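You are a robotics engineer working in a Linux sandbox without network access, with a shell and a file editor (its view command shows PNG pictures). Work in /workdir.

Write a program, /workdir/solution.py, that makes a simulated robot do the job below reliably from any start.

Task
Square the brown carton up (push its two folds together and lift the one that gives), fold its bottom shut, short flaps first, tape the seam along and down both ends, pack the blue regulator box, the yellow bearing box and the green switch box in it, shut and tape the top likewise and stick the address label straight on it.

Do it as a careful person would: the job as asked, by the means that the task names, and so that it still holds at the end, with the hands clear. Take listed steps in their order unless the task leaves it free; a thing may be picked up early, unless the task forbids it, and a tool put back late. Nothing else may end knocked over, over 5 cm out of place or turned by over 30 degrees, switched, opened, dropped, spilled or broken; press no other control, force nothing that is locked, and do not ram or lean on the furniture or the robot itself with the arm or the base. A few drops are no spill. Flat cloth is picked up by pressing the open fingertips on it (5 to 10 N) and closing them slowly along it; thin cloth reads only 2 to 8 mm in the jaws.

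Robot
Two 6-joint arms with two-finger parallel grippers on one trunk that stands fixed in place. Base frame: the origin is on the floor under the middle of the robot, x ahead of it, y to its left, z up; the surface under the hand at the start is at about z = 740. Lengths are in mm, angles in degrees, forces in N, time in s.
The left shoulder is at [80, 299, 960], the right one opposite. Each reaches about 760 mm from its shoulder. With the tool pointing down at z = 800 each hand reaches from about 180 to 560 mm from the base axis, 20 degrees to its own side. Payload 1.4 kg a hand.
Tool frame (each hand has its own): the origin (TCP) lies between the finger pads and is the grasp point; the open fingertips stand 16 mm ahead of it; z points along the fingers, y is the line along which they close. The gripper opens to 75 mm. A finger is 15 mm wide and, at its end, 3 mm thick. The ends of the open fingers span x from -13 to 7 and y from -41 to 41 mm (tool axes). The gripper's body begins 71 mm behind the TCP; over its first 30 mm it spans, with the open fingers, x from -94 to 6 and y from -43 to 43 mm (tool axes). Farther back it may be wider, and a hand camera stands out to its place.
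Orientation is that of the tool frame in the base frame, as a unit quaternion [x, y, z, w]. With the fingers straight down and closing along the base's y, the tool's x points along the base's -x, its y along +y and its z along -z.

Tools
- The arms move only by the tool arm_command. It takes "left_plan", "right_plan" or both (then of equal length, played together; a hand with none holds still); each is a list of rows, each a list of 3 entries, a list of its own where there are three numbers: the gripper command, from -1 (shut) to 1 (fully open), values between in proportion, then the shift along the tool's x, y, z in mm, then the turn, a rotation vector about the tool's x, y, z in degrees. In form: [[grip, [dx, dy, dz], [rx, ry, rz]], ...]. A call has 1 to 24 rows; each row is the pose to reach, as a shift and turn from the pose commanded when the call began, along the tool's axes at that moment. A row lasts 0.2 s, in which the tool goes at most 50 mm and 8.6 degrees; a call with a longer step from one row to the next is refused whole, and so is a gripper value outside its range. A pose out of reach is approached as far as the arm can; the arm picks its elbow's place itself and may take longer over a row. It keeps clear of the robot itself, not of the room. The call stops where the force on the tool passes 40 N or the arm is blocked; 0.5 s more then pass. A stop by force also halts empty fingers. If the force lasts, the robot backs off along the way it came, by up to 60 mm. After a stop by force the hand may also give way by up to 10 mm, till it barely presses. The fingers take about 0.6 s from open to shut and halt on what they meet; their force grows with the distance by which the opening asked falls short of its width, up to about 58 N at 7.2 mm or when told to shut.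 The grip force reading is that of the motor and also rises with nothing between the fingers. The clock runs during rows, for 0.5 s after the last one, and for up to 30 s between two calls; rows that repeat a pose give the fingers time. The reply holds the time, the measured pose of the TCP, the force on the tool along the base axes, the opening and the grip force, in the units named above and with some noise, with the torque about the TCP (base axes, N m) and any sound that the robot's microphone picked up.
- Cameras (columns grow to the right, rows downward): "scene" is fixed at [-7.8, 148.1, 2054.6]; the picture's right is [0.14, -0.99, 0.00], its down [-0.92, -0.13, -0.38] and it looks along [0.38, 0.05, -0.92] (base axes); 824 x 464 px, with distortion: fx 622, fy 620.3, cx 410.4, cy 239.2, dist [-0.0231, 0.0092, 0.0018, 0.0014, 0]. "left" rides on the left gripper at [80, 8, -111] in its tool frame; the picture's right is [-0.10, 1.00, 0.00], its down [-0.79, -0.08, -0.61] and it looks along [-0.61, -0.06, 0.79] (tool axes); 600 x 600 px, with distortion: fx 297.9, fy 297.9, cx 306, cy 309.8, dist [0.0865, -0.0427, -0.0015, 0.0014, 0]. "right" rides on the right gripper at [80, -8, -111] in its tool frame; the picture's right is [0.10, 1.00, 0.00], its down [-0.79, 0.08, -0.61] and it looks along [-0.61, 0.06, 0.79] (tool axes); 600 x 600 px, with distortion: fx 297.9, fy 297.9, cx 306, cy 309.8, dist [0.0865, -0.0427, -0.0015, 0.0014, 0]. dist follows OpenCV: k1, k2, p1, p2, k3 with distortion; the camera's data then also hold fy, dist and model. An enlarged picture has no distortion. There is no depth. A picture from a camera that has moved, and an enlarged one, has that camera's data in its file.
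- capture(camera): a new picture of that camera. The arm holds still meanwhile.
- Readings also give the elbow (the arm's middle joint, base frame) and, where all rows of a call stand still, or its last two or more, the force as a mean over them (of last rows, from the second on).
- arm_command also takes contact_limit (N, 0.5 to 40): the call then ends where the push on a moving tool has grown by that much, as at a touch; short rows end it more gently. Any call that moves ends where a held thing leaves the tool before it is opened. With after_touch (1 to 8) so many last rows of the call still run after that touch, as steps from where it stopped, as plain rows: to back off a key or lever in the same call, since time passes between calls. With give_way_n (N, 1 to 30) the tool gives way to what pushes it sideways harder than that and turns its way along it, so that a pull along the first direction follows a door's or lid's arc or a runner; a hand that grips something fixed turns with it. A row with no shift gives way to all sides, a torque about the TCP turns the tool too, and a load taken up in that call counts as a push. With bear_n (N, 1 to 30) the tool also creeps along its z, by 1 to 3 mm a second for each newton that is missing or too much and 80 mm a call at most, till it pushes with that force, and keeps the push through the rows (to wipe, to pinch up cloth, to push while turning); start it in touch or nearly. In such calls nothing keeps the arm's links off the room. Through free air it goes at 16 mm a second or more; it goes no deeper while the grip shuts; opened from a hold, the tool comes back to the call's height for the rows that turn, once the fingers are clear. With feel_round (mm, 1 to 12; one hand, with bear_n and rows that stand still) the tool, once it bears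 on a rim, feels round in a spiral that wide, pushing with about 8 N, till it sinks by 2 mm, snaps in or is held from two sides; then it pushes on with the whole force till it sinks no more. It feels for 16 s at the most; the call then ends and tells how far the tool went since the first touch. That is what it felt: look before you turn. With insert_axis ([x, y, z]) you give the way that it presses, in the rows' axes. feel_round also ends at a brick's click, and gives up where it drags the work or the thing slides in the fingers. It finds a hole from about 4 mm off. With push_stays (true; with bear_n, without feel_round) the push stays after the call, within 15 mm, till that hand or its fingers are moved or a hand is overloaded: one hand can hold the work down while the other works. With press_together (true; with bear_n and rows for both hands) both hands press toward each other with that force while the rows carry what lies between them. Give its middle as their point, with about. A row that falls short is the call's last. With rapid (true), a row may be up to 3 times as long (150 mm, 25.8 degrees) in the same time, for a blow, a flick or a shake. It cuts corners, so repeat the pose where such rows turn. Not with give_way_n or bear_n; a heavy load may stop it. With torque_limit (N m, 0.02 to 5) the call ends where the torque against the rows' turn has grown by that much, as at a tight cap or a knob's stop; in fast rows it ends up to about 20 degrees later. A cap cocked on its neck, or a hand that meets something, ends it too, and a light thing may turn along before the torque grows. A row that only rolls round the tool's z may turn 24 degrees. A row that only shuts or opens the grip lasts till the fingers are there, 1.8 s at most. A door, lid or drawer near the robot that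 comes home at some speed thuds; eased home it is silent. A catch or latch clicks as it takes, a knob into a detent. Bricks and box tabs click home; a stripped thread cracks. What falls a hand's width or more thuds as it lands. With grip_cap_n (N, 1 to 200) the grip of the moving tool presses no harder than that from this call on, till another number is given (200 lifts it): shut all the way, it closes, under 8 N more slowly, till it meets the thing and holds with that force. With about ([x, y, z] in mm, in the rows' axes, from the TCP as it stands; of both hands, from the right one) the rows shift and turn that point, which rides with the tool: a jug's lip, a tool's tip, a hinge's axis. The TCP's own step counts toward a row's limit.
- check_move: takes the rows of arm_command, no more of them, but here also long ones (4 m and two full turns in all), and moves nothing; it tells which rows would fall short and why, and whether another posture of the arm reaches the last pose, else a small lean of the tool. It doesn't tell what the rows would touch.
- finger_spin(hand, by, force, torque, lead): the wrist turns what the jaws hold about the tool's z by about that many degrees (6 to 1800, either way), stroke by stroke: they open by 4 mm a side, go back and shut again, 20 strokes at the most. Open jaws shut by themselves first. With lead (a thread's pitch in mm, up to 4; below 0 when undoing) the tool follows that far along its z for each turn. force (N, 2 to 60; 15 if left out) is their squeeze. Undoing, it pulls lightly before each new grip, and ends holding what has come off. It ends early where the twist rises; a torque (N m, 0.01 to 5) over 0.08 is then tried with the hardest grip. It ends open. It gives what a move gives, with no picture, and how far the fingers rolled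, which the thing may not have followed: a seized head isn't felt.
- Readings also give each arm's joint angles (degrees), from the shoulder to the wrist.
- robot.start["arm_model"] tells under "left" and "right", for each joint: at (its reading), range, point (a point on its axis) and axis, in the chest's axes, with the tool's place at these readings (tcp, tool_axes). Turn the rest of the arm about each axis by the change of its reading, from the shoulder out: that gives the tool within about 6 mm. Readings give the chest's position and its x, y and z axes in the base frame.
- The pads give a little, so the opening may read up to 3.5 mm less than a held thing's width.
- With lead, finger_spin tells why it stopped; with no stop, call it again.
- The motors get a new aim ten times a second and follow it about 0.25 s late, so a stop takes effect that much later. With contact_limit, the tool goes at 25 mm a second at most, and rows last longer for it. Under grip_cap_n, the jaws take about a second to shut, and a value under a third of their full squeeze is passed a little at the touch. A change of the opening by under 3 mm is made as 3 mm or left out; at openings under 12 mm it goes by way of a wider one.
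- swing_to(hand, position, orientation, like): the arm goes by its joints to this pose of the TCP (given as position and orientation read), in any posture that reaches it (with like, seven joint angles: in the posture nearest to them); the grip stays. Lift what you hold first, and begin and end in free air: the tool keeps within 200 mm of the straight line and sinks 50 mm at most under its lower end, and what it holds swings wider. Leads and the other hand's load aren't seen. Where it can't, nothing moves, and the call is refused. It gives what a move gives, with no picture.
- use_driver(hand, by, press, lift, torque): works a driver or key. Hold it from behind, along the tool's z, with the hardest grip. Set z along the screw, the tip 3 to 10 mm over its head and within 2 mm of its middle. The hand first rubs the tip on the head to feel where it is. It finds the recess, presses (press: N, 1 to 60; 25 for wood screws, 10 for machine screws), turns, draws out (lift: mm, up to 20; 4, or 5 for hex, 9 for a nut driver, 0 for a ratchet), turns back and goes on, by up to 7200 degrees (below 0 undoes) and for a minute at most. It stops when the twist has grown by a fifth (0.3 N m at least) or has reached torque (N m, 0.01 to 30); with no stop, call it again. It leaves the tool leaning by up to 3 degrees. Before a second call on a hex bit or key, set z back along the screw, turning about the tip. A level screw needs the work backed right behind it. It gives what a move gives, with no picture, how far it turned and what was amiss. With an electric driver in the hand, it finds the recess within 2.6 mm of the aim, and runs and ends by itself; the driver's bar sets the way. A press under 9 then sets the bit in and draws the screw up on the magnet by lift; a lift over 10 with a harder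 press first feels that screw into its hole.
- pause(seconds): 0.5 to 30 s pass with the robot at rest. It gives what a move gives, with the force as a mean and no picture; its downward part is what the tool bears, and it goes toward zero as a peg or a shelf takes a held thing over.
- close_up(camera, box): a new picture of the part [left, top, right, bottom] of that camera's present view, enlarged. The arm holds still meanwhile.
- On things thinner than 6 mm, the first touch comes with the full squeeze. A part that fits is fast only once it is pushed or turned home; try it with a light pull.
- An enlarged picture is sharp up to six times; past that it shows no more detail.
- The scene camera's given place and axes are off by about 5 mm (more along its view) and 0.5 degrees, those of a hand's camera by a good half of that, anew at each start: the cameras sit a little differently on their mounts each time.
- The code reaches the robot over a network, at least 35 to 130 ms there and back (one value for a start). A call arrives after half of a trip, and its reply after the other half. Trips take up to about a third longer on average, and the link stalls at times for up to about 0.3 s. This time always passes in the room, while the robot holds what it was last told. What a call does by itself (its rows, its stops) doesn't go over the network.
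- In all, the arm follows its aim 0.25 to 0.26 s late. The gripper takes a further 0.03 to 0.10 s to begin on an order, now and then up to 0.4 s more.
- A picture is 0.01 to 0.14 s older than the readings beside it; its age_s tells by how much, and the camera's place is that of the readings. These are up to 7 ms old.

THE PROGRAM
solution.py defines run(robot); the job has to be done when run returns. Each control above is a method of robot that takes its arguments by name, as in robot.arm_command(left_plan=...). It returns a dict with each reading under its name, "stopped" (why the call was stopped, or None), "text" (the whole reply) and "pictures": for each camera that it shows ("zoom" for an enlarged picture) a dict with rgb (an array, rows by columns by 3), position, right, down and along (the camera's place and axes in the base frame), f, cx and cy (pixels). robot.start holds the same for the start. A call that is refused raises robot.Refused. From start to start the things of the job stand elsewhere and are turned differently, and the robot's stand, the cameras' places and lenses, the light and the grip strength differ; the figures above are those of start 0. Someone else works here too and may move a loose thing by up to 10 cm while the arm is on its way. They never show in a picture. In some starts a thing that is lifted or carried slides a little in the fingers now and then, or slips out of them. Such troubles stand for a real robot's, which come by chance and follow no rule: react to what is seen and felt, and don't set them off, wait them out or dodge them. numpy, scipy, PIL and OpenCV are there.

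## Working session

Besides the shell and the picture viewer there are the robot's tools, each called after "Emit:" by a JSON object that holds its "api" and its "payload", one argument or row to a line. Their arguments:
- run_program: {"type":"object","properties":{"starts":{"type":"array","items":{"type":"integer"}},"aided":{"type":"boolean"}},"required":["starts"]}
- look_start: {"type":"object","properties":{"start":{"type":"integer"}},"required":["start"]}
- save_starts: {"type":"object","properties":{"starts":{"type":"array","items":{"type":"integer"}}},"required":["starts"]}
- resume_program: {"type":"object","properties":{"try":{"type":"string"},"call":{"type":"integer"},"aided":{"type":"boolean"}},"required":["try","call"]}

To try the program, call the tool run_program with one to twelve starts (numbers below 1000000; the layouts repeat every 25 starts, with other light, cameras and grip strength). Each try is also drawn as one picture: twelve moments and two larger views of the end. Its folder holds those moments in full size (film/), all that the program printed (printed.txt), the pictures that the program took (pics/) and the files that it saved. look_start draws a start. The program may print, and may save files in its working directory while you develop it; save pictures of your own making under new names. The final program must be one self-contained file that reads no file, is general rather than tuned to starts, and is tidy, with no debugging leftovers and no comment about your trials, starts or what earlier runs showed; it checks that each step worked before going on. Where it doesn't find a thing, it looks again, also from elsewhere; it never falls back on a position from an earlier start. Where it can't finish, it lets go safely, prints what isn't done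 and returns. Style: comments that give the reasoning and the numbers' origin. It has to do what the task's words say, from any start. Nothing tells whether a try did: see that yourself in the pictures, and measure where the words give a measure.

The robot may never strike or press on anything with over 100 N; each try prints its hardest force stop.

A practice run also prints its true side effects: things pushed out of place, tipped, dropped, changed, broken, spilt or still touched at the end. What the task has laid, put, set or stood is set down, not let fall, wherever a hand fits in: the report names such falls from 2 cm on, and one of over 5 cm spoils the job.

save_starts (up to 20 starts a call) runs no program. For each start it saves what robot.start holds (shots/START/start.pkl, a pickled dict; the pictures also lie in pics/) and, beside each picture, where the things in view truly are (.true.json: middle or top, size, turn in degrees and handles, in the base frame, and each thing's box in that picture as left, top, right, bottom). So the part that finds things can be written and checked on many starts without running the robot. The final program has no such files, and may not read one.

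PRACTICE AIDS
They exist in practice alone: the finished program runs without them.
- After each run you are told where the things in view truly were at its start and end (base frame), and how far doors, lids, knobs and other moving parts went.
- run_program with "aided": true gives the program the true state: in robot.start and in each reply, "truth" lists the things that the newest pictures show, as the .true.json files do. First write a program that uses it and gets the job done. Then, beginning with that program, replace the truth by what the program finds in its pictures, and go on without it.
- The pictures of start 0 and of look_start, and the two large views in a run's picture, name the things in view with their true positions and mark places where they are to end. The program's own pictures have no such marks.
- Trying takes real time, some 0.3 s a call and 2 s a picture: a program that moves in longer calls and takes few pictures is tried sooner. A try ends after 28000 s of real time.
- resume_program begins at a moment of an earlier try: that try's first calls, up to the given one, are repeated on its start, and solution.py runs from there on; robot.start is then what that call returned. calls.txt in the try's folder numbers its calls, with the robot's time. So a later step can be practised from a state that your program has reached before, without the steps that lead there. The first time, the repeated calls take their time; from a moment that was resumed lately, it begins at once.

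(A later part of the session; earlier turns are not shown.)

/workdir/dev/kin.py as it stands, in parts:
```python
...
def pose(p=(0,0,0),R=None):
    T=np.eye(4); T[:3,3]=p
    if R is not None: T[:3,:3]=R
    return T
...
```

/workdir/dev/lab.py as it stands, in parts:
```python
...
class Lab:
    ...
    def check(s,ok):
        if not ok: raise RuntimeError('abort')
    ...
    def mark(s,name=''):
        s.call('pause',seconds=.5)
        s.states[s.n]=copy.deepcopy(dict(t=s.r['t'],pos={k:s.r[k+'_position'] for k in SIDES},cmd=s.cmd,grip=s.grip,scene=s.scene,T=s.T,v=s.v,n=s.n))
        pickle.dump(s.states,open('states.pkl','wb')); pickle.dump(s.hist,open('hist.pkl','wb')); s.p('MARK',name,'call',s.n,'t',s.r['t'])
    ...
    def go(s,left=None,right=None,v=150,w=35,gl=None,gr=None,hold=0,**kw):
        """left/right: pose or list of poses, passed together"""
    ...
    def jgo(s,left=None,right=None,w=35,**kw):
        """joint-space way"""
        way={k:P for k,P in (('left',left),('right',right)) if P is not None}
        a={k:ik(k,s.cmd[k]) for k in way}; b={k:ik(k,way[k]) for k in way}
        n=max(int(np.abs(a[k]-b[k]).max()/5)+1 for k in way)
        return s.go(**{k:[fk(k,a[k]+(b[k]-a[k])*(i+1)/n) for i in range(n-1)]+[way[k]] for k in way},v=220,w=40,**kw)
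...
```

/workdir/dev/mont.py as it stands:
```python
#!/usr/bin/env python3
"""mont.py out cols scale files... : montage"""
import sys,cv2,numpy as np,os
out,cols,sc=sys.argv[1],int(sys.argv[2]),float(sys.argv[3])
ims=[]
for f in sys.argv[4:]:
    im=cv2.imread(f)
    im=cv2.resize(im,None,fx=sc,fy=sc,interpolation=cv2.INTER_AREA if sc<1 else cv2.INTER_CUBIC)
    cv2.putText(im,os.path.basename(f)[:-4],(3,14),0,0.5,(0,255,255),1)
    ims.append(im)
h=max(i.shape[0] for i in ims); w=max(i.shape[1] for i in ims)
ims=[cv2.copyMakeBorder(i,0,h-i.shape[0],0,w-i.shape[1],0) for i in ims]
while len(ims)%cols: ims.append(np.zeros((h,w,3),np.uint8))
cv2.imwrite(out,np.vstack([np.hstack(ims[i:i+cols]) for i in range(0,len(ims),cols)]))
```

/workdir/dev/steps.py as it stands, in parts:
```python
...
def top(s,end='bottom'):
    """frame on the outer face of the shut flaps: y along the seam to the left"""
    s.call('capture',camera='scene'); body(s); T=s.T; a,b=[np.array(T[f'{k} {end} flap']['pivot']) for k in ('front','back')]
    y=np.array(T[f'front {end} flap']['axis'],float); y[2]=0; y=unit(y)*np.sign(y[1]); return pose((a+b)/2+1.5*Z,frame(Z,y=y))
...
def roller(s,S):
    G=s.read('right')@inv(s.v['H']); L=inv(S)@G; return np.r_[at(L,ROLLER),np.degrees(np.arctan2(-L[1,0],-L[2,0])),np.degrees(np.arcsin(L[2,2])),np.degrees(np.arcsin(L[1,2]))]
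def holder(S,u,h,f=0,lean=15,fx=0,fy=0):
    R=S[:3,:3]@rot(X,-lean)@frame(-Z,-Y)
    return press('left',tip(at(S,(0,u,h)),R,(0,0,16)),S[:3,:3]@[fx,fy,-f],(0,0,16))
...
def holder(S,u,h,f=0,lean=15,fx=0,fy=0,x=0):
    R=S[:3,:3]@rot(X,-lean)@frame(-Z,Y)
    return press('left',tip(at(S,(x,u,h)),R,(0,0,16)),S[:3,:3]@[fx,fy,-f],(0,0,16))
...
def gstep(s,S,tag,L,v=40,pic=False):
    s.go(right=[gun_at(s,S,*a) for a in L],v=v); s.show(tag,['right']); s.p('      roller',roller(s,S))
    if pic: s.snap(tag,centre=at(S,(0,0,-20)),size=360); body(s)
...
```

```bash
cd /workdir; cat dev/steps.py; cat dev/last.sh
```

```text
from lab import *
TZ0=740.; FWD=rot(Y,-20)@DOWN
def sind(a): return np.sin(np.radians(a))
def cosd(a): return np.cos(np.radians(a))
def press(side,T,f,d=(-3,0,16)): return loaded(side,T,(at(T,d),-np.asarray(f,float)))
def held(G,H,*loads): return loaded('right',G@H,(at(G,(20,0,0)),-4.7*Z),*loads)
def park_gun(s):
    g=s.T['red tape gun']; G=pose(g['centre'],rot(Z,g['yaw'])); s.v['gun0']=G; H=grasp(0,-58,-3); up=pose((0,0,60))
    s.go(right=up@G@H,gr=0.2); settle(s,'right',G@H,1); s.fingers(gr=-1)
    G2=pose((430,-470,769),rot(Z,-90))
    s.go(right=[held(pose((0,0,30))@G,H),held(pose((0,0,30))@G2,H),held(G2,H),G2@H],v=120); s.fingers(gr=0.2); s.go(right=up@up@G2@H)
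    s.v['park']=G2
def flat_pose(s):
    t=s.T['inside']; R=rot(Z,t['yaw']+90); return pose(np.r_[t['top'][:2],TZ0]+R@[45,0,0],R)
def drag(s,F,F2):
    pts={'left':(0,35,11),'right':(0,-170,14)}; Rs={'left':rot(X,-15)@DOWN,'right':rot(X,15)@DOWN}
    def P(F,dz,f): return {k:press(k,tip(at(F,pts[k])+dz*Z,F[:3,:3]@Rs[k]),-f*Z) for k in SIDES}
    s.go(**P(F,70,0),gl=-1,gr=-1); s.go(**P(F,0,5),v=70); s.show('on')
    s.go(**P(F2,0,5),v=60,w=15); s.show('dragged'); s.go(**P(F2,70,0))
def vpose(F,th,de,g=15):
    """right hand astride the right fold at wall angle th, pointing de below level"""
    r=np.array([-120-170*cosd(th),2+170*sind(th)+(8 if th<10 else 0)*(1-th/10)]); n=np.array([sind(de),cosd(de)]); m=np.array([-sind(th),-cosd(th)]); t=3
    A=[[0,1],m if th>de else -n]; b=[r[1]+t-g*n[1],(t+m@r+g*m@n) if th>de else (t-n@r-g)]
    c=np.linalg.solve(A,b); return F@tip((0,c[0],c[1]),rot(X,90-de)@FWD)
def peek(s,tag,sides=('right',)):
    s.show(tag,sides); s.call('capture',camera='scene'); s.carton()
def square(s,F):
    Rf=F[:3,:3]
    L=lambda a=45,dy=0,dz=0: F@tip((0,127+dy,dz),rot(X,-a)@DOWN)
    Lp=lambda P,a=45: press('left',L(a),Rf@(-.7*P*Y-6*Z))
    R=lambda dy,dz,a=8: F@tip((0,-290+dy,dz+2),rot(X,a)@FWD)
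    s.go(left=[L(dz=70),L(dz=18)],right=[R(-22,70),R(-22,18)],gr=-1,gl=-1); s.go(left=L(dz=-16),right=R(-22,-6),v=30)
    s.go(right=[R(-22,-2),R(12,-2)],v=30)
    def lifted(h,P):
        d=unit([0,410,-h]); return dict(right=press('right',R(410*(1-d[1])+2,h),Rf@(P*d),d=(-3,0,10)),left=Lp(P))
    s.go(**lifted(40,5),v=40); s.go(**lifted(80,6),v=40)
    for P in (10,13,16,20):
        s.go(**lifted(80,P),v=30); peek(s,f'P{P}')
        if s.T['left wall']['now']>10: break
    def arc(th,P):
        c=np.array([0,170*(1-cosd(th)),170*sind(th)]); d=unit([0,410-c[1],-c[2]])
        return press('right',R(c[1]+2,c[2]-np.interp(th,[30,80],[0,14]),np.interp(th,[30,80],[8,-8])),Rf@(P*d),d=(-3,0,10))
    for ths in ([40,55],[70,85],[95,105]):
        s.go(right=[arc(t,5) for t in ths],left=Lp(4,50),v=50); peek(s,f'{ths[-1]}')
    s.go(right=[arc(t,0) for t in (90,75,60,45,35)]+[R(-5,150)],v=80); peek(s,'rest')
    s.mark('opened')
def overfold(s,F,th0):
    Rf=F[:3,:3]
    def force(th): return np.interp(th,[0,30,60,90,130],[4,4,5,3,0])*Y-np.interp(th,[0,30,60,90,120,150],[0,1,3,6,4,3])*Z
    def V(th,f=1): return press('right',vpose(F,th,np.interp(th,[90,150],[64,77]),30),f*Rf@force(th))
    s.go(right=pose((0,-20,35))@V(th0,0),gr=0.6); s.go(right=[pose((0,-15,0))@V(th0,0),V(th0,0),V(th0+5,1)],v=50)
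    s.go(right=[V(t) for t in np.linspace(th0+10,95,5)],v=50); peek(s,'V95')
    L=lambda a=45,dy=0,dz=0: F@tip((0,127+dy,dz),rot(X,-a)@DOWN)
    s.go(left=[L(50,25,10),L(30,130,130)])
    return V
def sq_hand(side,beta,psi):
    sg=1 if side=='right' else -1
    return rot(Y,psi)@frame([0,sg*sind(beta),-cosd(beta)],[0,sg*cosd(beta),sind(beta)])
def squeeze(K,psi,gap,f,beta=55,dz=0):
    out={}
    for k,sg in (('left',-1),('right',1)):
        T=pose((0,0,dz))@K@tip((0,-sg*(123.5+gap),0),sq_hand(k,beta,psi),(7,0,16))
        out[k]=press(k,T,K[:3,1]*sg*f,(7,0,16))
    return out
def both(L): return {k:[d[k] for d in L] for k in SIDES}
def pinch(K,a,r=60,side='left'):
    d=K[:3,:3]@rot(Y,a)@-X
    return pose(at(K,(-51,0,86.5))+r*d,frame(-d,(1 if side=='left' else -1)*K[:3,1]))
def body(s,tag="",full=False):
    c={t['name'].replace('brown carton ',''):t for t in s.r.get('truth',[])}
    s.p('     body',tag,*[f"{k[:7]}{c[k]['centre']}{c[k].get('tilt','')}/{c[k].get('yaw','')}" for k in (("brown carton","back wall","left wall","right wall") if full else ("brown carton",)) if k in c],' '.join(f"{''.join(w[0] for w in k.split())}={t['now']:.0f}" for k,t in sorted(c.items(),key=lambda kt:kt[0].split()[::-1]) if 'now' in t))
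def rolled(E,yaw,t,h=136):
    R=rot(Z,yaw)@rot(Y,t); return pose(np.asarray(E,float)-R@[h,0,-88],R)
def short_pose(S,side,a,r=62,beta=None,flat=-1):
    sg=1 if side=='right' else -1
    if beta is None: beta=np.interp(a,[0,90,135],[50,35,25])
    p=np.array([0,-sg*(121.5-r*sind(a)+3*cosd(a)),-4+r*cosd(a)+3*sind(a)])
    return S@tip(p,frame([0,sg*sind(beta),-cosd(beta)],flat*np.array([0,sg*cosd(beta),sind(beta)])),(-13*flat*-1*np.interp(a,[30,70],[1,0])+7*np.interp(a,[30,70],[0,1]),0,16))
def short_pose(S,side,a,r=62):
    sg=1 if side=='right' else -1
    beta=np.interp(a,[0,90,135],[50,35,25]); pit=np.interp(a,[0,90],[-25,-5]) if side=='right' else 0
    p=np.array([0,-sg*(121.5-r*sind(a)+2*cosd(a)),-4+r*cosd(a)+2*sind(a)])
    return S@tip(p,rot(Y,pit)@frame([0,sg*sind(beta),-cosd(beta)],-np.array([0,sg*cosd(beta),sind(beta)])),(np.interp(a,[10,60],[-13,7]),0,16))
def eye(s,tag='',sides=SIDES):
    s.show(tag,sides); s.call('capture',camera='scene'); body(s)
def stand(s,K,c,yaw,off=35):
    y0=np.degrees(np.arctan2(K[1,0],K[0,0])); E0=at(K,(136,0,-88)); E1=np.r_[c,740]-88*rot(Z,yaw)@X; O=pose((off,0,0))
    R=pinch(K,25)[:3,:3]; T0=pose(at(K,(-136,0,86.5))+R@[0,0,15]+[0,0,8],R)@O
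    s.go(left=[pose((330,200,1030),rot(Y,-30)@DOWN),pose((-35,0,15))@T0],gl=1); s.go(left=T0,v=60)
    s.go(left=pinch(rolled(E0,y0,5),20)@O,gl=-1,v=50,hold=3); s.show('shut',('left',))
    s.go(left=[pinch(rolled(E0+(E1-E0)*u+dz*Z,y0+(yaw-y0)*u*u,t),a)@O for u,dz,t,a in ((.1,0,20,18),(.35,5,35,15),(.6,12,45,10),(1,12,50,8))],v=80)
    s.go(left=[pinch(rolled(E1-dz*Z,yaw,t),a)@O for dz,t,a in ((5,50,8),(5,62,-2))],v=40); eye(s,'62',('left',))
    def caged(t,g):
        Kt=rolled(E1,yaw,t); R=pinch(rolled(E1,yaw,60),0)[:3,:3]
        return pose(at(Kt,(-136,0,86.5))+R@[off,0,25]+g*rot(Z,yaw)@rot(Y,60)@-Z,R)
    s.go(left=caged(63,0),gl=0,hold=2); s.go(left=[caged(t,15) for t in (70,80,90)],v=50); eye(s,'90',('left',))
    s.go(left=caged(90,0),gl=1,hold=2); s.go(left=[s.cmd['left']@pose((0,0,-55)),pose((340,260,1030),rot(Y,-30)@DOWN)])
def standing(s):
    """frame of the top plane from the truth"""
    s.call('capture',camera='scene'); t=s.T['inside']; body(s)
    return pose(np.r_[t['top'][:2],t['top'][2]+6],rot(Z,t['yaw']+90))
def edge_pose(side,c,n,a,f=0,up=0,yaw=0,L=85):
    """c: crease centre, n: inward; closed finger's outer face on the flap's edge"""
    beta=min(80,160-a); e=lambda r: c+r*(sind(a)*n+cosd(a)*Z); u=-sind(beta+15)*n+cosd(beta+15)*Z
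    w=np.interp(a,[45,85],[0,1]); p=(1-w)*(e(L)-22*u)+w*e(70)+(3+up)*Z
    z=sind(beta)*n-cosd(beta)*Z; x=np.cross(n,Z); x=x if x[0]<0 else -x
    return press(side,tip(p,rot(Z,yaw)@frame(z,x)),-f*Z)
def walls(s):
    s.call('capture',camera='scene'); body(s); T=s.T; out={}
    for k in SIDES:
        t=T[k+' bottom flap']; n=np.cross(t['axis'],Z); n[2]=0; out[k]=(np.array(t['pivot']),unit(n))
    for k in ('front','back'):
        t=T[k+' bottom flap']; n=np.cross(t['axis'],Z); n[2]=0; out[k]=(np.array(t['pivot']),unit(n))
    return out
def flat_hand(n,beta,yaw=0):
    return rot(Z,yaw)@frame(sind(beta)*n-cosd(beta)*Z,-cosd(beta)*n-sind(beta)*Z)
def short_path(side,c,n,a,f=0,up=0,face=False,yaw=0,L=85):
    e=lambda r: c+r*(sind(a)*n+cosd(a)*Z)+(up+1.5)*Z
    if face:
        R=flat_hand(n,np.interp(a,[90,140],[55,32]),yaw); p=e(62); F=f*(cosd(a)*n-sind(a)*Z)*.5-f*.5*Z
    else:
        R=flat_hand(n,np.interp(a,[0,40,90],[78,78,65]),yaw); p=e(L)+np.interp(a,[0,90],[20,14])*R[:,2]; F=-f*Z
    return press(side,tip(p,R,(7,0,16)),F)
def fold_short(s,W,peak=140):
    sp=lambda a,f=0,up=0,face=False:{k:short_path(k,*W[k],a,f,up,face,yaw=(20 if k=='left' else -20)*(0 if face else np.interp(a,[30,90],[1,.3]))) for k in SIDES}
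    s.jgo(**sp(0,0,40),gl=-1,gr=-1); s.go(**both([sp(0,0,-5),sp(0,4,0)]),v=30)
    s.go(**both([sp(a,4) for a in range(10,91,10)]),v=50); eye(s,'90')
    s.go(**both([sp(88,1,0,True)]+[sp(a,6,0,True) for a in np.linspace(90,peak,6)]),v=40); eye(s,'peak')
    s.call('pause',seconds=7); eye(s,'held')
    s.go(**both([sp(a,0,5,True) for a in np.linspace(peak,70,5)]+[sp(0,0,40)]),v=100); eye(s,'rest')
def near_path(side,c,n,a,f=0,up=0,yaw=0): return short_path(side,c,n,a,f,up,False,yaw,83)
def far_path(side,c,n,a,f=0,up=0,yaw=0):
    R=flat_hand(-n,np.interp(a,[0,60],[55,45]),yaw); p=c+83*(sind(a)*n+cosd(a)*Z)+(up+1.5)*Z+np.interp(a,[0,90],[22,10])*R[:,2]
    return press(side,tip(p,R,(7,0,16)),-f*Z)
def ramp_pose(side,c,n,a,f=0,up=0,beta=None,pit=0,r=64,fh=0):
    """closed finger, sloping back toward the flap; tip on the flap's outer face"""
    if beta is None: beta=np.interp(a,[0,90,140],[0,32,25])
    R=flat_hand(n,beta); m=np.cross(n,Z); m=m if m[1]*0+m[0]>0 else -m
    R=rot(np.cross(Z,m),-pit)@R
    d=sind(a)*n+cosd(a)*Z; out=-cosd(a)*n+sind(a)*Z
    lean=max(0,40-beta-a); p=c+r*d+(1.5+(85-r)*np.tan(np.radians(lean)))*out+up*Z
    return press(side,tip(p,R,(np.interp(a+beta,[80,100],[-13,7]),0,16)),-f*Z+fh*n)
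def fold_short(s,W,peak=140,a0=0):
    def sp(a,f=0,up=0): return {k:ramp_pose(k,*W[k],a,f,up,pit=np.interp(a,[0,90,140],[28,15,10]),fh=f*np.interp(a,[0,45,90,135],[0,.3,0,-.3])) for k in SIDES}
    s.jgo(**sp(a0,0,45),gl=-1,gr=-1); s.go(**both([sp(a0,0,0),sp(a0,3,0)]),v=30); eye(s,'on')
    for aa in ((15,30,45),(60,75,90),(105,120,130,peak)):
        if aa[-1]>a0: s.go(**both([sp(a,np.interp(a,[0,45,90,135],[3,6,8,9])) for a in aa if a>a0]),v=40); eye(s,f'{aa[-1]}')
    for i in range(3): s.call('pause',seconds=3); eye(s,'held')
    s.snap('held',centre=s.v['S'][:3,3],size=450)
    s.go(**both([sp(a,0,3) for a in np.linspace(peak,70,5)]+[sp(45,0,40)]),v=100); eye(s,'rest'); s.call('pause',seconds=5); eye(s,'rest')
def face_pose(side,c,n,a,f=0,up=0,r=72,pit=None,beta=None,rad=0):
    if beta is None: beta=np.interp(a,[0,90,140],[45,38,30])
    if pit is None: pit=np.interp(a,[0,90,140],[25,15,10]) if side=='right' else 0
    R=flat_hand(n,beta); m=np.cross(n,Z); m=m if m[0]>0 else -m
    R=rot(np.cross(Z,m),-pit)@R
    d=sind(a)*n+cosd(a)*Z; out=-cosd(a)*n+sind(a)*Z
    return press(side,tip(c+r*d+1.5*out+up*Z,R,(np.interp(a+beta,[70,110],[-13,7]),0,16)),-f*out-rad*d)
def polar(s,k,c,n):
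    p=at(s.read(k),(-3,0,16))-c; return np.array([np.hypot(p@n,p[2]),np.degrees(np.arctan2(p@n,p[2])),p@np.cross(n,Z)])
def fold_short(s,W,peak=150):
    def sp(a,f=0,up=0): return {k:face_pose(k,*W[k],a,f,up,rad=f*np.interp(a,[30,70],[.25,0])) for k in SIDES}
    s.jgo(**sp(-20),gl=-1,gr=-1)
    for aa in ((-5,15,30,45),(60,75,90),(105,120),(135,),(peak,)):
        s.go(**both([sp(a,max(0,np.interp(a,[0,45,90,135],[1,5,8,10]))) for a in aa]),v=40); eye(s,f'{aa[-1]}'); s.p('      ',*[polar(s,k,*W[k]) for k in SIDES])
        if abs(s.T['left wall']['now']-90)>20: return
    s.snap('held',centre=s.v['S'][:3,3],size=450)
    for T in (3,10,30):
        s.call('pause',seconds=T); eye(s,f'held {T}')
        s.go(**both([sp(a,0,3) for a in np.linspace(peak,60,5)]),v=100); eye(s,'rest'); s.call('pause',seconds=3); eye(s,'rest')
        if T<30: s.go(**both([sp(a,np.interp(a,[70,135],[0,10])) for a in np.linspace(70,peak,5)]),v=60)
    s.go(**sp(45,0,40))
def sweep(side,c,n,a,f=1,up=0,yaw=0,L=85,k=.40,N=4):
    d=sind(a)*n+cosd(a)*Z; out=-cosd(a)*n+sind(a)*Z
    R=flat_hand(n,np.interp(a,[0,45,90,112,135],[78,72,60,50,36]),yaw); e=c+L*d+up*Z+1.5*out*min(1,a/45)
    return press(side,tip(e+np.interp(a,[0,90],[20,14])*R[:,2],R,(7,0,16)),f*(-k*np.radians(a)/.085*out-N*max(0,cosd(a))*d),(7,0,0))
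def fold_short(s,W,peak=150):
    def sp(a,f=1,up=0): return {k:sweep(k,*W[k],a,f,up,(20 if k=='left' else -20)*np.interp(a,[30,90],[1,.3])) for k in SIDES}
    s.jgo(**sp(0,0,40),gl=-1,gr=-1); s.go(**both([sp(0,0,-5),sp(0)]),v=30)
    for aa in ((10,20,30,45),(60,75,90),(105,120),(135,),(peak,)):
        s.go(**both([sp(a) for a in aa]),v=50); eye(s,f'{aa[-1]}'); s.p('      ',*[polar(s,k,*W[k]) for k in SIDES])
        if abs(s.T['left wall']['now']-90)>20: return
    s.snap('held',centre=s.v['S'][:3,3],size=450)
    for T in (3,10,30):
        s.call('pause',seconds=T); eye(s,f'held {T}')
        s.go(**both([sp(a,0,3) for a in np.linspace(peak,60,5)]),v=100); eye(s,'rest'); s.call('pause',seconds=3); eye(s,'rest')
        if T<30: s.go(**both([sp(a,np.interp(a,[70,135],[0,1])) for a in np.linspace(70,peak,5)]),v=60)
    s.go(**sp(45,0,40))
def hook(side,c,n,a,f=1,up=0,yaw=0,L=85,k=.55,N=4):
    d=sind(a)*n+cosd(a)*Z; out=-cosd(a)*n+sind(a)*Z
    R=flat_hand(-n,np.interp(a,[0,60],[55,45]),yaw); e=c+L*d+up*Z+1.5*out*min(1,a/45)
    return press(side,tip(e+np.interp(a,[0,90],[22,10])*R[:,2],R,(7,0,16)),f*(-k*np.radians(a)/.085*out-N*max(0,cosd(a))*d),(7,0,0))
def crease(a,k): return k*np.radians(min(a,11+.36*(a-11)))/.085
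def edge_force(n,a,k):
    """vertical up to 90 deg, then square to the flap"""
    a=max(a,1)
    return -crease(a,k)/sind(a)*Z if a<=90 else crease(a,k)*(cosd(a)*n-sind(a)*Z)
def sweep(side,c,n,a,f=1,up=0,yaw=0,k=.72,back=False):
    e=c+85*(sind(a)*n+cosd(a)*Z)+up*Z+1.5*(-cosd(a)*n+sind(a)*Z)*min(1,a/45)
    R=flat_hand(-n,np.interp(a,[0,40,90],[68,62,52]),yaw) if back else flat_hand(n,np.interp(a,[0,45,90,112,135,150],[78,72,60,50,34,22]),yaw)
    s0=np.interp(a,[0,90],[20,14])
    return press(side,tip(e+s0*R[:,2],R,(7,0,16)),f*edge_force(n,a,k),(7,0,16-s0))
def top(s,end='bottom'):
    """frame on the outer face of the shut flaps: y along the seam to the left"""
    s.call('capture',camera='scene'); body(s); T=s.T; a,b=[np.array(T[f'{k} {end} flap']['pivot']) for k in ('front','back')]
    y=np.array(T[f'front {end} flap']['axis'],float); y[2]=0; y=unit(y)*np.sign(y[1]); return pose((a+b)/2+1.5*Z,frame(Z,y=y))
def take_gun(s,H=None):
    g=s.T['red tape gun']; G=pose(g['centre'],rot(Z,g['yaw'])); H=grasp(1,-34,-5) if H is None else H
    s.jgo(right=pose((0,0,70))@G@H,gr=0.2); settle(s,'right',G@H,1); s.fingers(gr=-1); s.show('grip',['right'])
    s.go(right=held(pose((0,0,120))@G,H),v=100); s.v['H']=H
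def gun_at(s,S,u,h,lam,f=(0,0),x=0,b=-3.5):
    """roller's axis at u along the seam, h above the top; f: force on the roller along the seam and up"""
    t=S[:3,1]; p=at(S,(x,u,h)); G=pose(p,rot(t,b))@gunpose(np.zeros(3),t,lam)
    return held(G,s.v['H'],(p,f[0]*t+f[1]*Z))
def roller(s,S):
    G=s.read('right')@inv(s.v['H']); L=inv(S)@G; return np.r_[at(L,ROLLER),np.degrees(np.arctan2(-L[1,0],-L[2,0])),np.degrees(np.arcsin(L[2,2])),np.degrees(np.arcsin(L[1,2]))]
def holder(S,u,h,f=0,lean=15,fx=0,fy=0):
    R=S[:3,:3]@rot(X,-lean)@frame(-Z,-Y)
    return press('left',tip(at(S,(0,u,h)),R,(0,0,16)),S[:3,:3]@[fx,fy,-f],(0,0,16))
def jaw(mm): return mm/37.5-1
def holder(S,u,h,f=0,lean=15,fx=0,fy=0,x=0):
    R=S[:3,:3]@rot(X,-lean)@frame(-Z,Y)
    return press('left',tip(at(S,(x,u,h)),R,(0,0,16)),S[:3,:3]@[fx,fy,-f],(0,0,16))
def ltip(s,S): return at(inv(S)@s.read('left'),(0,0,16))
def drop_gun(s,G2=None):
    G2=s.v['park'] if G2 is None else G2; H=s.v['H']
    s.jgo(right=held(pose((0,0,110))@G2,H)); s.go(right=[held(pose((0,0,25))@G2,H)]); s.go(right=[held(G2,H),G2@H],v=60); s.fingers(gr=0.2); s.go(right=pose((0,0,100))@G2@H)
def ends(s,S):
    for k,sg in (('left',1),('right',-1)):
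        s.jgo(**{k:look(k,at(S,(-30,sg*290,30)),at(S,(0,sg*123,-35)))},**{'g'+k[0]:1}); c=s.snap('end_'+k,k); p=project(c,at(S,(0,sg*123,-35)))
        s.snap('zoom_'+k,k,box=[int(p[0]-110),int(p[1]-110),int(p[0]+110),int(p[1]+110)])
def clamp(K,gap,f,psi=0,beta=55,dz=0):
    """K: frame on the axis between the two closed tips, y to the left"""
    out={}
    for k,sg in (('left',-1),('right',1)):
        T=pose((0,0,dz))@K@tip((0,-sg*(123.5+gap),0),sq_hand(k,beta,psi),(7,0,16))
        out[k]=press(k,T,K[:3,1]*sg*f,(7,0,16))
    return out
def slide(s,K,K2):
    s.jgo(**clamp(K,35,0,dz=90),gl=-1,gr=-1); s.go(**clamp(K,25,0)); s.go(**both([clamp(K,0,0),clamp(K,0,3.5)]),v=50); s.show('clamped')
    s.go(**clamp(K2,0,3.5),v=80,w=20); s.show('slid'); s.go(**clamp(K2,25,0),v=80); s.go(**clamp(K2,35,0,dz=110))
def hold_shut(s,S):
    s.jgo(left=holder(S,80,90),gl=1); settle(s,'left',holder(S,80,65,x=4),1); s.go(left=holder(S,80,45,x=4),v=60); eye(s,'on',['left']); s.p(ltip(s,S))
    for h,f,o in ((30,4,70),(20,10,55),(8,16,36),(0,18,30)): s.go(left=holder(S,80,h,f,x=3),gl=jaw(o),v=60)
    eye(s,'shut',['left']); s.p(ltip(s,S))
def gun_true(s):
    s.call('capture',camera='scene'); g=s.T['red tape gun']; G=s.read('right')@inv(s.v['H']); d=np.array(g['centre'])-G[:3,3]; s.p('gun true-read',d); return d
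def clamp(K,gap,f,psi=-35,beta=40,dz=0,fz=0):
    """K: frame on the axis between the two closed tips, y to the left"""
    out={}
    for k,sg in (('left',-1),('right',1)):
        d=(-3,3*sg,16); T=pose((0,0,dz))@K@tip((0,-sg*(123.5+gap),0),rot(Y,psi)@rot(X,sg*beta)@DOWN,d)
        out[k]=press(k,T,K[:3,1]*sg*f+fz*Z,d)
    return out
def holder(S,u,h,f=0,lean=None,fx=0,fy=0,x=0):
    if lean is None: lean=np.interp(h,[0,90],[20,32])
    R=S[:3,:3]@rot(X,-lean)@frame(-Z,Y)
    return press('left',tip(at(S,(x,u,h)),R,(-5,0,16)),S[:3,:3]@[fx,fy,-f],(-5,0,16))
def clamp(K,gap,f,psi=None,beta=25,dz=0,fz=0,half=123.5):
    out={}; yaw=np.degrees(np.arctan2(K[1,0],K[0,0]))
    for k,sg in (('left',-1),('right',1)):
        p=np.interp(sg*yaw,[-50,0,50],[-8,-30,-50]) if psi is None else psi
        d=(-3,3*sg,16); T=pose((0,0,dz))@K@tip((0,-sg*(half+gap),0),rot(Y,p)@rot(X,sg*beta)@DOWN,d)
        out[k]=press(k,T,K[:3,1]*sg*f+fz*Z,d)
    return out
def slide(s,K,K2,half=123.5,f=3.5):
    c=lambda K,gap,f,dz=0: clamp(K,gap,f,dz=dz,half=half)
    s.jgo(**c(K,25,0,75),gl=-1,gr=-1); s.go(**c(K,20,0)); s.go(**both([c(K,0,0),c(K,0,f)]),v=50); s.show('clamped')
    s.go(**both([c(blend(K,K2,t),0,f) for t in np.linspace(0,1,10)[1:]]),v=100,w=30); s.show('slid'); s.go(**c(K2,20,0),v=80); s.go(**c(K2,25,0,75))
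def gstep(s,S,tag,L,v=40,pic=False):
    s.go(right=[gun_at(s,S,*a) for a in L],v=v); s.show(tag,['right']); s.p('      roller',roller(s,S))
    if pic: s.snap(tag,centre=at(S,(0,0,-20)),size=360); body(s)
def fix_H(s):
    d=gun_true(s); s.v['H']=pose(-(s.read('right')@inv(s.v['H']))[:3,:3].T@d)@s.v['H']
def stroke(s,S,end='bottom',F=4.5):
    step=lambda *a: gstep(s,S,*a)
    step('near',[(-160,-65,-12)],80)
    step('touch',[(-135,-65,-12),(-135,-65,-12,(-F,0))],30)
    step('up',[(-135,-15,-12,(-F,0))],40)
    step('over',[(-134,0,-10,(-F*.7,1)),(-125,10,-5,(-1,4)),(-105,11,0,(0,6)),(-30,11,5,(0,6))],40)
    s.go(left=[holder(S,80,0,0),holder(S,100,50,0)],v=60)
    s.jgo(left=pose((330,420,1000),rot(Z,20)@FWD)); S=top(s,end)
    step('end',[(105,11,5,(0,6))],60)
    step('edge',[(140,11,5,(0,3))],40)
    for f in (2,5,8): step('cut',[(142,-12,5,(0,f))],40)
    step('off',[(145,40,5),(0,70,0)],80,True)
#!/bin/bash
# last.sh [cols scale]: log and montage of the newest run
rm -f /workdir/tmp/m.png; d=$(ls -d /workdir/runs/* | tail -1); echo $d; cat $d/log.txt | sed "s# .bf=-\?0?\?##g; s# .tf=-\?0?\?##g" | cut -c1-300; tail -5 $d/printed.txt
ls $d/s[0-9]*.png >/dev/null 2>&1 && /workdir/dev/mont.py /workdir/tmp/m.png ${1:-3} ${2:-0.6} $d/s[0-9]*.png
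```

View /workdir/start0/pics/000_scene.png

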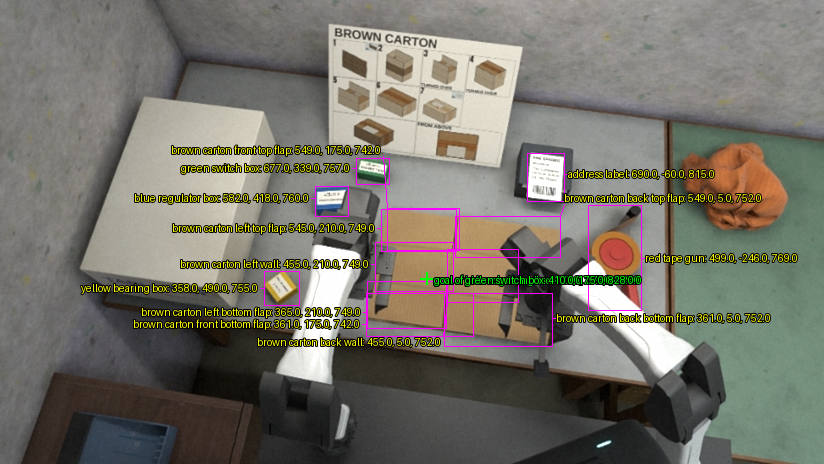

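```bash
cd /workdir; ls runs | tail -12; ls runs/049*; cat runs/049*/log.txt | cut -c1-220 | head -40; echo; cat runs/047*/log.txt | cut -c1-220 | head -90
```

```text
038_start0
039_start0
040_start0
041_start0
042_start0
043_start0
044_start0
045_start0
046_start0
047_start0
048_start0
049_start0
calls.txt
film
film.png
log.txt
pics
printed.txt
solution.py
resumed from /workdir/runs/047_start0/states.pkl 172
     body  brown c[336.0, -68.0, 876.0]90/-73.0 bbf=90 fbf=90 lbf=90 rbf=90 btf=1 ftf=1 ltf=-0 bw=90 lw=90 rw=90
174 near: r p[ 484.7 -259.7 1054.4] e[ -6.5   0.8 -31.6] r[0.7 6.9 0.2] F[ 0.8 -0.3 -2.2] o21.7
      roller [   4.5 -160.2  -53.2  -11.7   -5.1   -0.3]
175 touch: r p[ 479.9 -238.3 1050.3] e[  6.5 -28.1 -27.7] r[-5.6  2.8 -6.3] F[ 4.3 -5.1 -3.8] o21.7
      roller [   6.7 -139.2  -57.6  -11.4   -5.1    0.2]
   !! 176 heard: rip, rip
176 up: r p[ 477.3 -238.1 1091.5] e[  6.1 -27.9 -38.1] r[-5.9  4.1 -6.4] F[ 0.3 -4.7 -8.2] o21.7
      roller [   0.8 -138.   -16.4  -11.5   -4.     0.3]
177 over: r p[ 428.6 -130.7 1078. ] e[ -0.8 -44.9 -36. ] r[-15.    3.8  -5.9] F[ -0.5 -10.   -5.8] o22.0
      roller [ -53.9 -123.6  -34.1   20.4    6.8    6.5]
   !! 178 heard: snap
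     body  brown c[329.0, 81.0, 876.0]90/-92.0 bbf=53 fbf=53 lbf=89 rbf=89 ltf=-0 rtf=0 bw=92 lw=88 rw=88
181 end: r p[ 412.6  167.7 1093.5] e[ -4.9   1.3 -22.7] r[-3.7  2.   1.7] F[ -3.6 -12.   -6.8] o21.7
      roller [-15.6  78.3 -25.2  12.8  -0.3  -2.3]
   margin right -99 [ 419.1  202.8 1130.1] None

resumed from /workdir/runs/046_start0/states.pkl 151
     body  brown c[338.0, -69.0, 876.0]90/-73.0 bbf=43 fbf=47 lbf=89 rbf=87 ftf=1 ltf=-0 rtf=-0 bw=90 lw=90 rw=90
156 on: l p[396.7  45.3 990. ] e[-2.2  1.   4.3] r[ 0.1  0.2 -0.6] F[-3.3  3.1  0.1] o75.0
     body  brown c[338.0, -69.0, 876.0]90/-73.0 bbf=46 fbf=47 lbf=89 rbf=87 btf=0 ftf=1 ltf=-0 bw=90 lw=90 rw=90
[ 2.1 86.2 47.1]
161 shut: l p[390.1  49.7 941.2] e[ 21.7 -20.2  52.5] r[-7.9 -8.1 -0.9] F[-0.2  2.2 19.9] o30.7
     body  brown c[336.0, -68.0, 876.0]90/-73.0 bbf=90 fbf=90 lbf=90 rbf=90 btf=1 ftf=1 ltf=-0 bw=90 lw=90 rw=90
[-3.2 94.2 -2.5]
166 grip: r p[ 419.  -436.9  764.5] e[7.2 2.2 6.1] r[ 0.2 -1.7  0.9] F[0.3 1.  1.9] o21.7
     body  brown c[336.0, -68.0, 876.0]90/-73.0 bbf=90 fbf=90 lbf=90 rbf=90 ftf=1 ltf=-0 bw=90 lw=90 rw=90
gun true-read [ -4.6  -3.  -14.2]
gun true-read [0. 0. 0.]
MARK ready call 172 t 287.6
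173 near: r p[ 487.8 -268.9 1050.6] e[ -6.2   0.4 -30.2] r[0.4 6.5 0.2] F[-0.5 -0.8  0.3] o21.7
      roller [   4.5 -162.2  -53.9  -14.3   -5.2   -0.4]
174 touch: r p[ 483.3 -247.7 1045.9] e[  1.2 -15.3 -31.7] r[-2.9  4.9 -3.1] F[ 4.4 -4.9 -4.9] o21.7
      roller [   6.6 -141.1  -58.9  -14.    -5.     0.2]
175 up: r p[ 481.2 -248.1 1094.4] e[  1.6 -15.8 -39.8] r[-3.1  5.8 -3.4] F[ 0.4 -2.9 -7.8] o21.7
      roller [   2.5 -140.9  -10.4  -14.    -4.2    0.5]
   !! 176 heard: rip, rip
176 over: r p[ 427.8  -86.3 1131.5] e[-2.7 -1.3  7.7] r[ 1.2 -1.3 -0.1] F[-1.9 -3.5  1.5] o21.7
      roller [ -2.6 -34.5  12.3   5.8  -3.9   0.1]
     body  brown c[336.0, -68.0, 876.0]90/-73.0 bbf=90 fbf=90 lbf=90 rbf=90 ftf=1 rtf=-0 bw=90 lw=90 rw=90
   !! 180 heard: rip, rip, rip, rip
   !! 181 heard: rip
181 end: r p[ 356.7  155.8 1092.3] e[-3.6 -5.7  2.4] r[-3.2 -0.4  0. ] F[-1.6 -6.8 -0.9] o21.7
      roller [-3.5 86.5 16.7 48.4 -3.8 -0.1]
MARK end call 182 t 313.6
   !! 183 heard: rip
183 edge: r p[ 339.   212.6 1074.8] e[ -5.2   1.1 -19.7] r[-1.5  0.8  1.1] F[-0.7 -6.4 -5.1] o21.7
      roller [ -3.  136.8   7.3  52.1  -3.7  -0.9]
184 down: r p[ 341.7  204.  1041.3] e[ -8.3   4.6 -11.8] r[0.8 0.6 1.7] F[-1.  -5.2 -3. ] o21.7
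      roller [ -7.8 122.5 -20.9  54.4  -3.5   0.8]
185 down: r p[ 341.6  204.6 1011.8] e[ -8.6   4.2 -10.6] r[0.7 0.5 1.4] F[-0.7  0.7 -2.3] o21.7
      roller [ -8.4 122.7 -49.9  54.6  -3.5   1.1]
     body  brown c[338.0, -75.0, 876.0]90/-73.0 bbf=90 fbf=90 lbf=90 rbf=90 ftf=1 ltf=-0 bw=90 lw=90
MARK down call 187 t 321.3
188 cut: r p[ 346.6  186.7 1012.5] e[ -8.    4.8 -24.4] r[-1.2  1.   1.5] F[ 1.3 10.  -5.8] o21.7
      roller [ -9.6 116.9 -61.2  49.3  -2.8   1.1]
189 cut: r p[ 351.3  169.4 1024.2] e[ -8.4   7.1 -25.2] r[-1.7  1.1  1.8] F[ 2.6 10.9 -5.5] o21.7
      roller [ -8.7 116.8 -63.   42.6  -2.7   0.8]
190 cut: r p[ 358.5  146.4 1036.7] e[ -7.7   7.5 -24.3] r[-2.1  1.4  1.6] F[-0.3  2.7 -5.6] o21.7
      roller [ -7.7 116.  -63.9  34.5  -2.7   1. ]
191 cut: r p[ 364.6  121.5 1045.7] e[ -8.8   6.6 -24. ] r[-2.5  1.5  1.7] F[ 2.9  9.1 -5.2] o21.7
      roller [ -7.2 115.8 -64.9  26.2  -3.    0.9]
   !! 192 heard: snap
193 off: r p[ 455.7 -165.4 1205.3] e[  1.    2.  -40.2] r[-2.6  7.1  0.5] F[ 3.2  1.2 -0.4] o21.7
      roller [   4.5 -100.8   87.8    0.5   -5.    -0.5]
     body  brown c[345.0, -103.0, 876.0]90/-75.0 bbf=90 fbf=90 lbf=90 rbf=90 rtf=-0 bw=90 lw=90 rw=90
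     body  brown c[345.0, -103.0, 876.0]90/-75.0 bbf=90 fbf=90 lbf=90 rbf=90 rtf=-0 bw=90 lw=90 rw=90
MARK taped call 207 t 352.2
```

```bash
cd /workdir
cat >> dev/steps.py <<'E'
def stroke(s,S,end='bottom',F=4.5,hold=True):
    step=lambda *a: gstep(s,S,*a)
    step('near',[(-160,-65,-12)],80)
    step('touch',[(-135,-65,-12),(-135,-65,-12,(-F,0))],30)
    step('up',[(-135,-5,-12,(-F,-1.5)),(-135,14,-12,(-F*.8,-1.5))],40)
    s.check(roller(s,S)[2]>2)
    step('over',[(-112,14,-8,(-1,0)),(-105,11,-5,(0,6)),(-30,11,5,(0,6))],40)
    s.check(roller(s,S)[1]>-60)
    s.go(left=[holder(S,80,0,0),holder(S,100,50,0)],v=60)
    s.jgo(left=pose((330,420,1000),rot(Z,20)@FWD)); S=top(s,end)
    step('end',[(105,11,5,(0,6))],60); s.mark('end')
    step('edge',[(140,11,5,(0,3))],40)
    for f in (2,5,8): step('cut',[(142,-12,5,(0,f))],40)
    step('off',[(145,40,5),(0,70,0)],80,True)
E
cat solution.py
```

```text
import sys; sys.path.insert(0,'/workdir/dev')
from steps import *
def run(robot):
    s=Lab(robot); S=top(s)
    stroke(s,S); drop_gun(s); s.mark('stroke1')
    S=top(s); D=pose((0,0,-22)); c=np.array([415,-10,S[2,3]])
    slide(s,S@D,pose(c,rot(Z,-55))@D); S=top(s); s.p(S)
    slide(s,S@pose(R=rot(Z,90))@D,pose(c,rot(Z,-55))@D,88); S=top(s); s.p(S); s.mark('turned')
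    s.go(right=pose((400,-300,1000),FWD))
    s.jgo(left=holder(S,80,50),gl=jaw(60)); s.go(left=[holder(S,80,0),holder(S,80,0,16)],v=60)
    take_gun(s,grasp(1,-34,-5,10)); S=top(s); s.jgo(right=gun_at(s,S,-175,20,-12)); fix_H(s); s.mark('ready')
    stroke(s,S); drop_gun(s); S=top(s); s.mark('stroke2')
    slide(s,S@D,pose(c,rot(Z,0))@D); S=top(s); s.p(S); s.mark('taped'); ends(s,S)
```

Emit:
{"api": "resume_program", "payload": {
  "try": "047_start0",
  "call": 172,
  "aided": true
}}

```text
start 0: the program ran to its end; ended at 452 s after 87 calls; force stops 0; side effects: none; picture: runs/050_start0/film.png
truly, at the start (base frame, mm): blue regulator box middle [582.0, 418.0, 760.0], turned 102.0 degrees; brown carton inside top [410.0, 175.0, 828.0], turned -90.0 degrees; yellow bearing box middle [358.0, 490.0, 755.0], turned -133.0 degrees; green switch box middle [677.0, 339.0, 757.0], turned 87.0 degrees; address label middle [690.0, -60.0, 815.0], turned -90.0 degrees; brown carton back bottom flap middle [361.0, 5.0, 752.0], turned to 0.0 degrees (shut 90.0, open 0.0); brown carton back wall middle [455.0, 5.0, 752.0], turned to 178.0 degrees (shut 90.0, open 0.0); brown carton left bottom flap middle [365.0, 210.0, 749.0], turned to 0.0 degrees (shut 90.0, open 0.0); brown carton front bottom flap middle [361.0, 175.0, 742.0], turned to 0.0 degrees (shut 90.0, open 0.0); brown carton left wall middle [455.0, 210.0, 749.0], turned to 2.0 degrees (shut 90.0, open 0.0); brown carton back top flap middle [549.0, 5.0, 752.0], turned to 0.0 degrees (shut 90.0, open 0.0); red tape gun middle [499.0, -246.0, 769.0], turned 10.0 degrees; brown carton left top flap middle [545.0, 210.0, 749.0], turned to 0.0 degrees (shut 90.0, open 0.0);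 brown carton front top flap middle [549.0, 175.0, 742.0], turned to 0.0 degrees (shut 90.0, open 0.0)
truly, at the end (base frame, mm): brown carton middle [496.0, -6.0, 876.0], turned 94.0 degrees; blue regulator box middle [582.0, 418.0, 760.0], turned 102.0 degrees; brown carton inside top [409.0, -11.0, 921.0], turned 94.0 degrees; yellow bearing box middle [358.0, 490.0, 755.0], turned -133.0 degrees; green switch box middle [677.0, 339.0, 757.0], turned 87.0 degrees; address label middle [690.0, -60.0, 815.0], turned -90.0 degrees; brown carton right wall middle [401.0, 111.0, 876.0], turned to 89.7 degrees (shut 90.0, open 0.0); brown carton left wall middle [417.0, -132.0, 876.0], turned to 89.7 degrees (shut 90.0, open 0.0); brown carton right bottom flap middle [404.0, 68.0, 923.0], turned to 90.0 degrees (shut 90.0, open 0.0); brown carton left bottom flap middle [414.0, -89.0, 923.0], turned to 90.0 degrees (shut 90.0, open 0.0); brown carton left top flap middle [417.0, -132.0, 787.0], turned to -0.0 degrees (shut 90.0, open 0.0); brown carton right top flap middle [401.0, 111.0, 787.0], turned to -0.0 degrees (shut 90.0, open 0.0); brown carton back bottom flap middle [365.0, -13.0, 927.0], turned to 90.1 degrees (shut 90.0, open 0.0); brown carton front bottom flap middle [452.0, -8.0, 927.0], turned to 90.2 degrees (shut 90.0, open 0.0); brown carton back wall middle [322.0, -16.0, 876.0], turned to 90.3 degrees (shut 90.0, open 0.0); brown carton back top flap middle [323.0, -16.0, 783.0], turned to 1.1 degrees (shut 90.0, open 0.0)
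truly, parts that move: brown carton back bottom flap turns from 90 (shut) to 0 (open) degrees: 0 at the start, 0 to 90.4 on the way, 90.1 at the end; brown carton back wall turns from 90 (shut) to 0 (open) degrees: 178 at the start, 90.3 to 178 on the way, 90.3 at the end; brown carton left bottom flap turns from 90 (shut) to 0 (open) degrees: 0 at the start, 0 to 91.4 on the way, 90 at the end; brown carton front bottom flap turns from 90 (shut) to 0 (open) degrees: 0 at the start, 0 to 90.4 on the way, 90.2 at the end; brown carton left wall turns from 90 (shut) to 0 (open) degrees: 2 at the start, 2 to 89.7 on the way, 89.7 at the end; brown carton back top flap turns from 90 (shut) to 0 (open) degrees: 0 at the start, 0 to 1.2 on the way, 1.1 at the end; brown carton left top flap turns from 90 (shut) to 0 (open) degrees: 0 at the start, 0 to 0 on the way, -0 at the end; brown carton front top flap turns from 90 (shut) to 0 (open) degrees: 0 at the start, -0.2 to 1.4 on the way, 0 at the end
```

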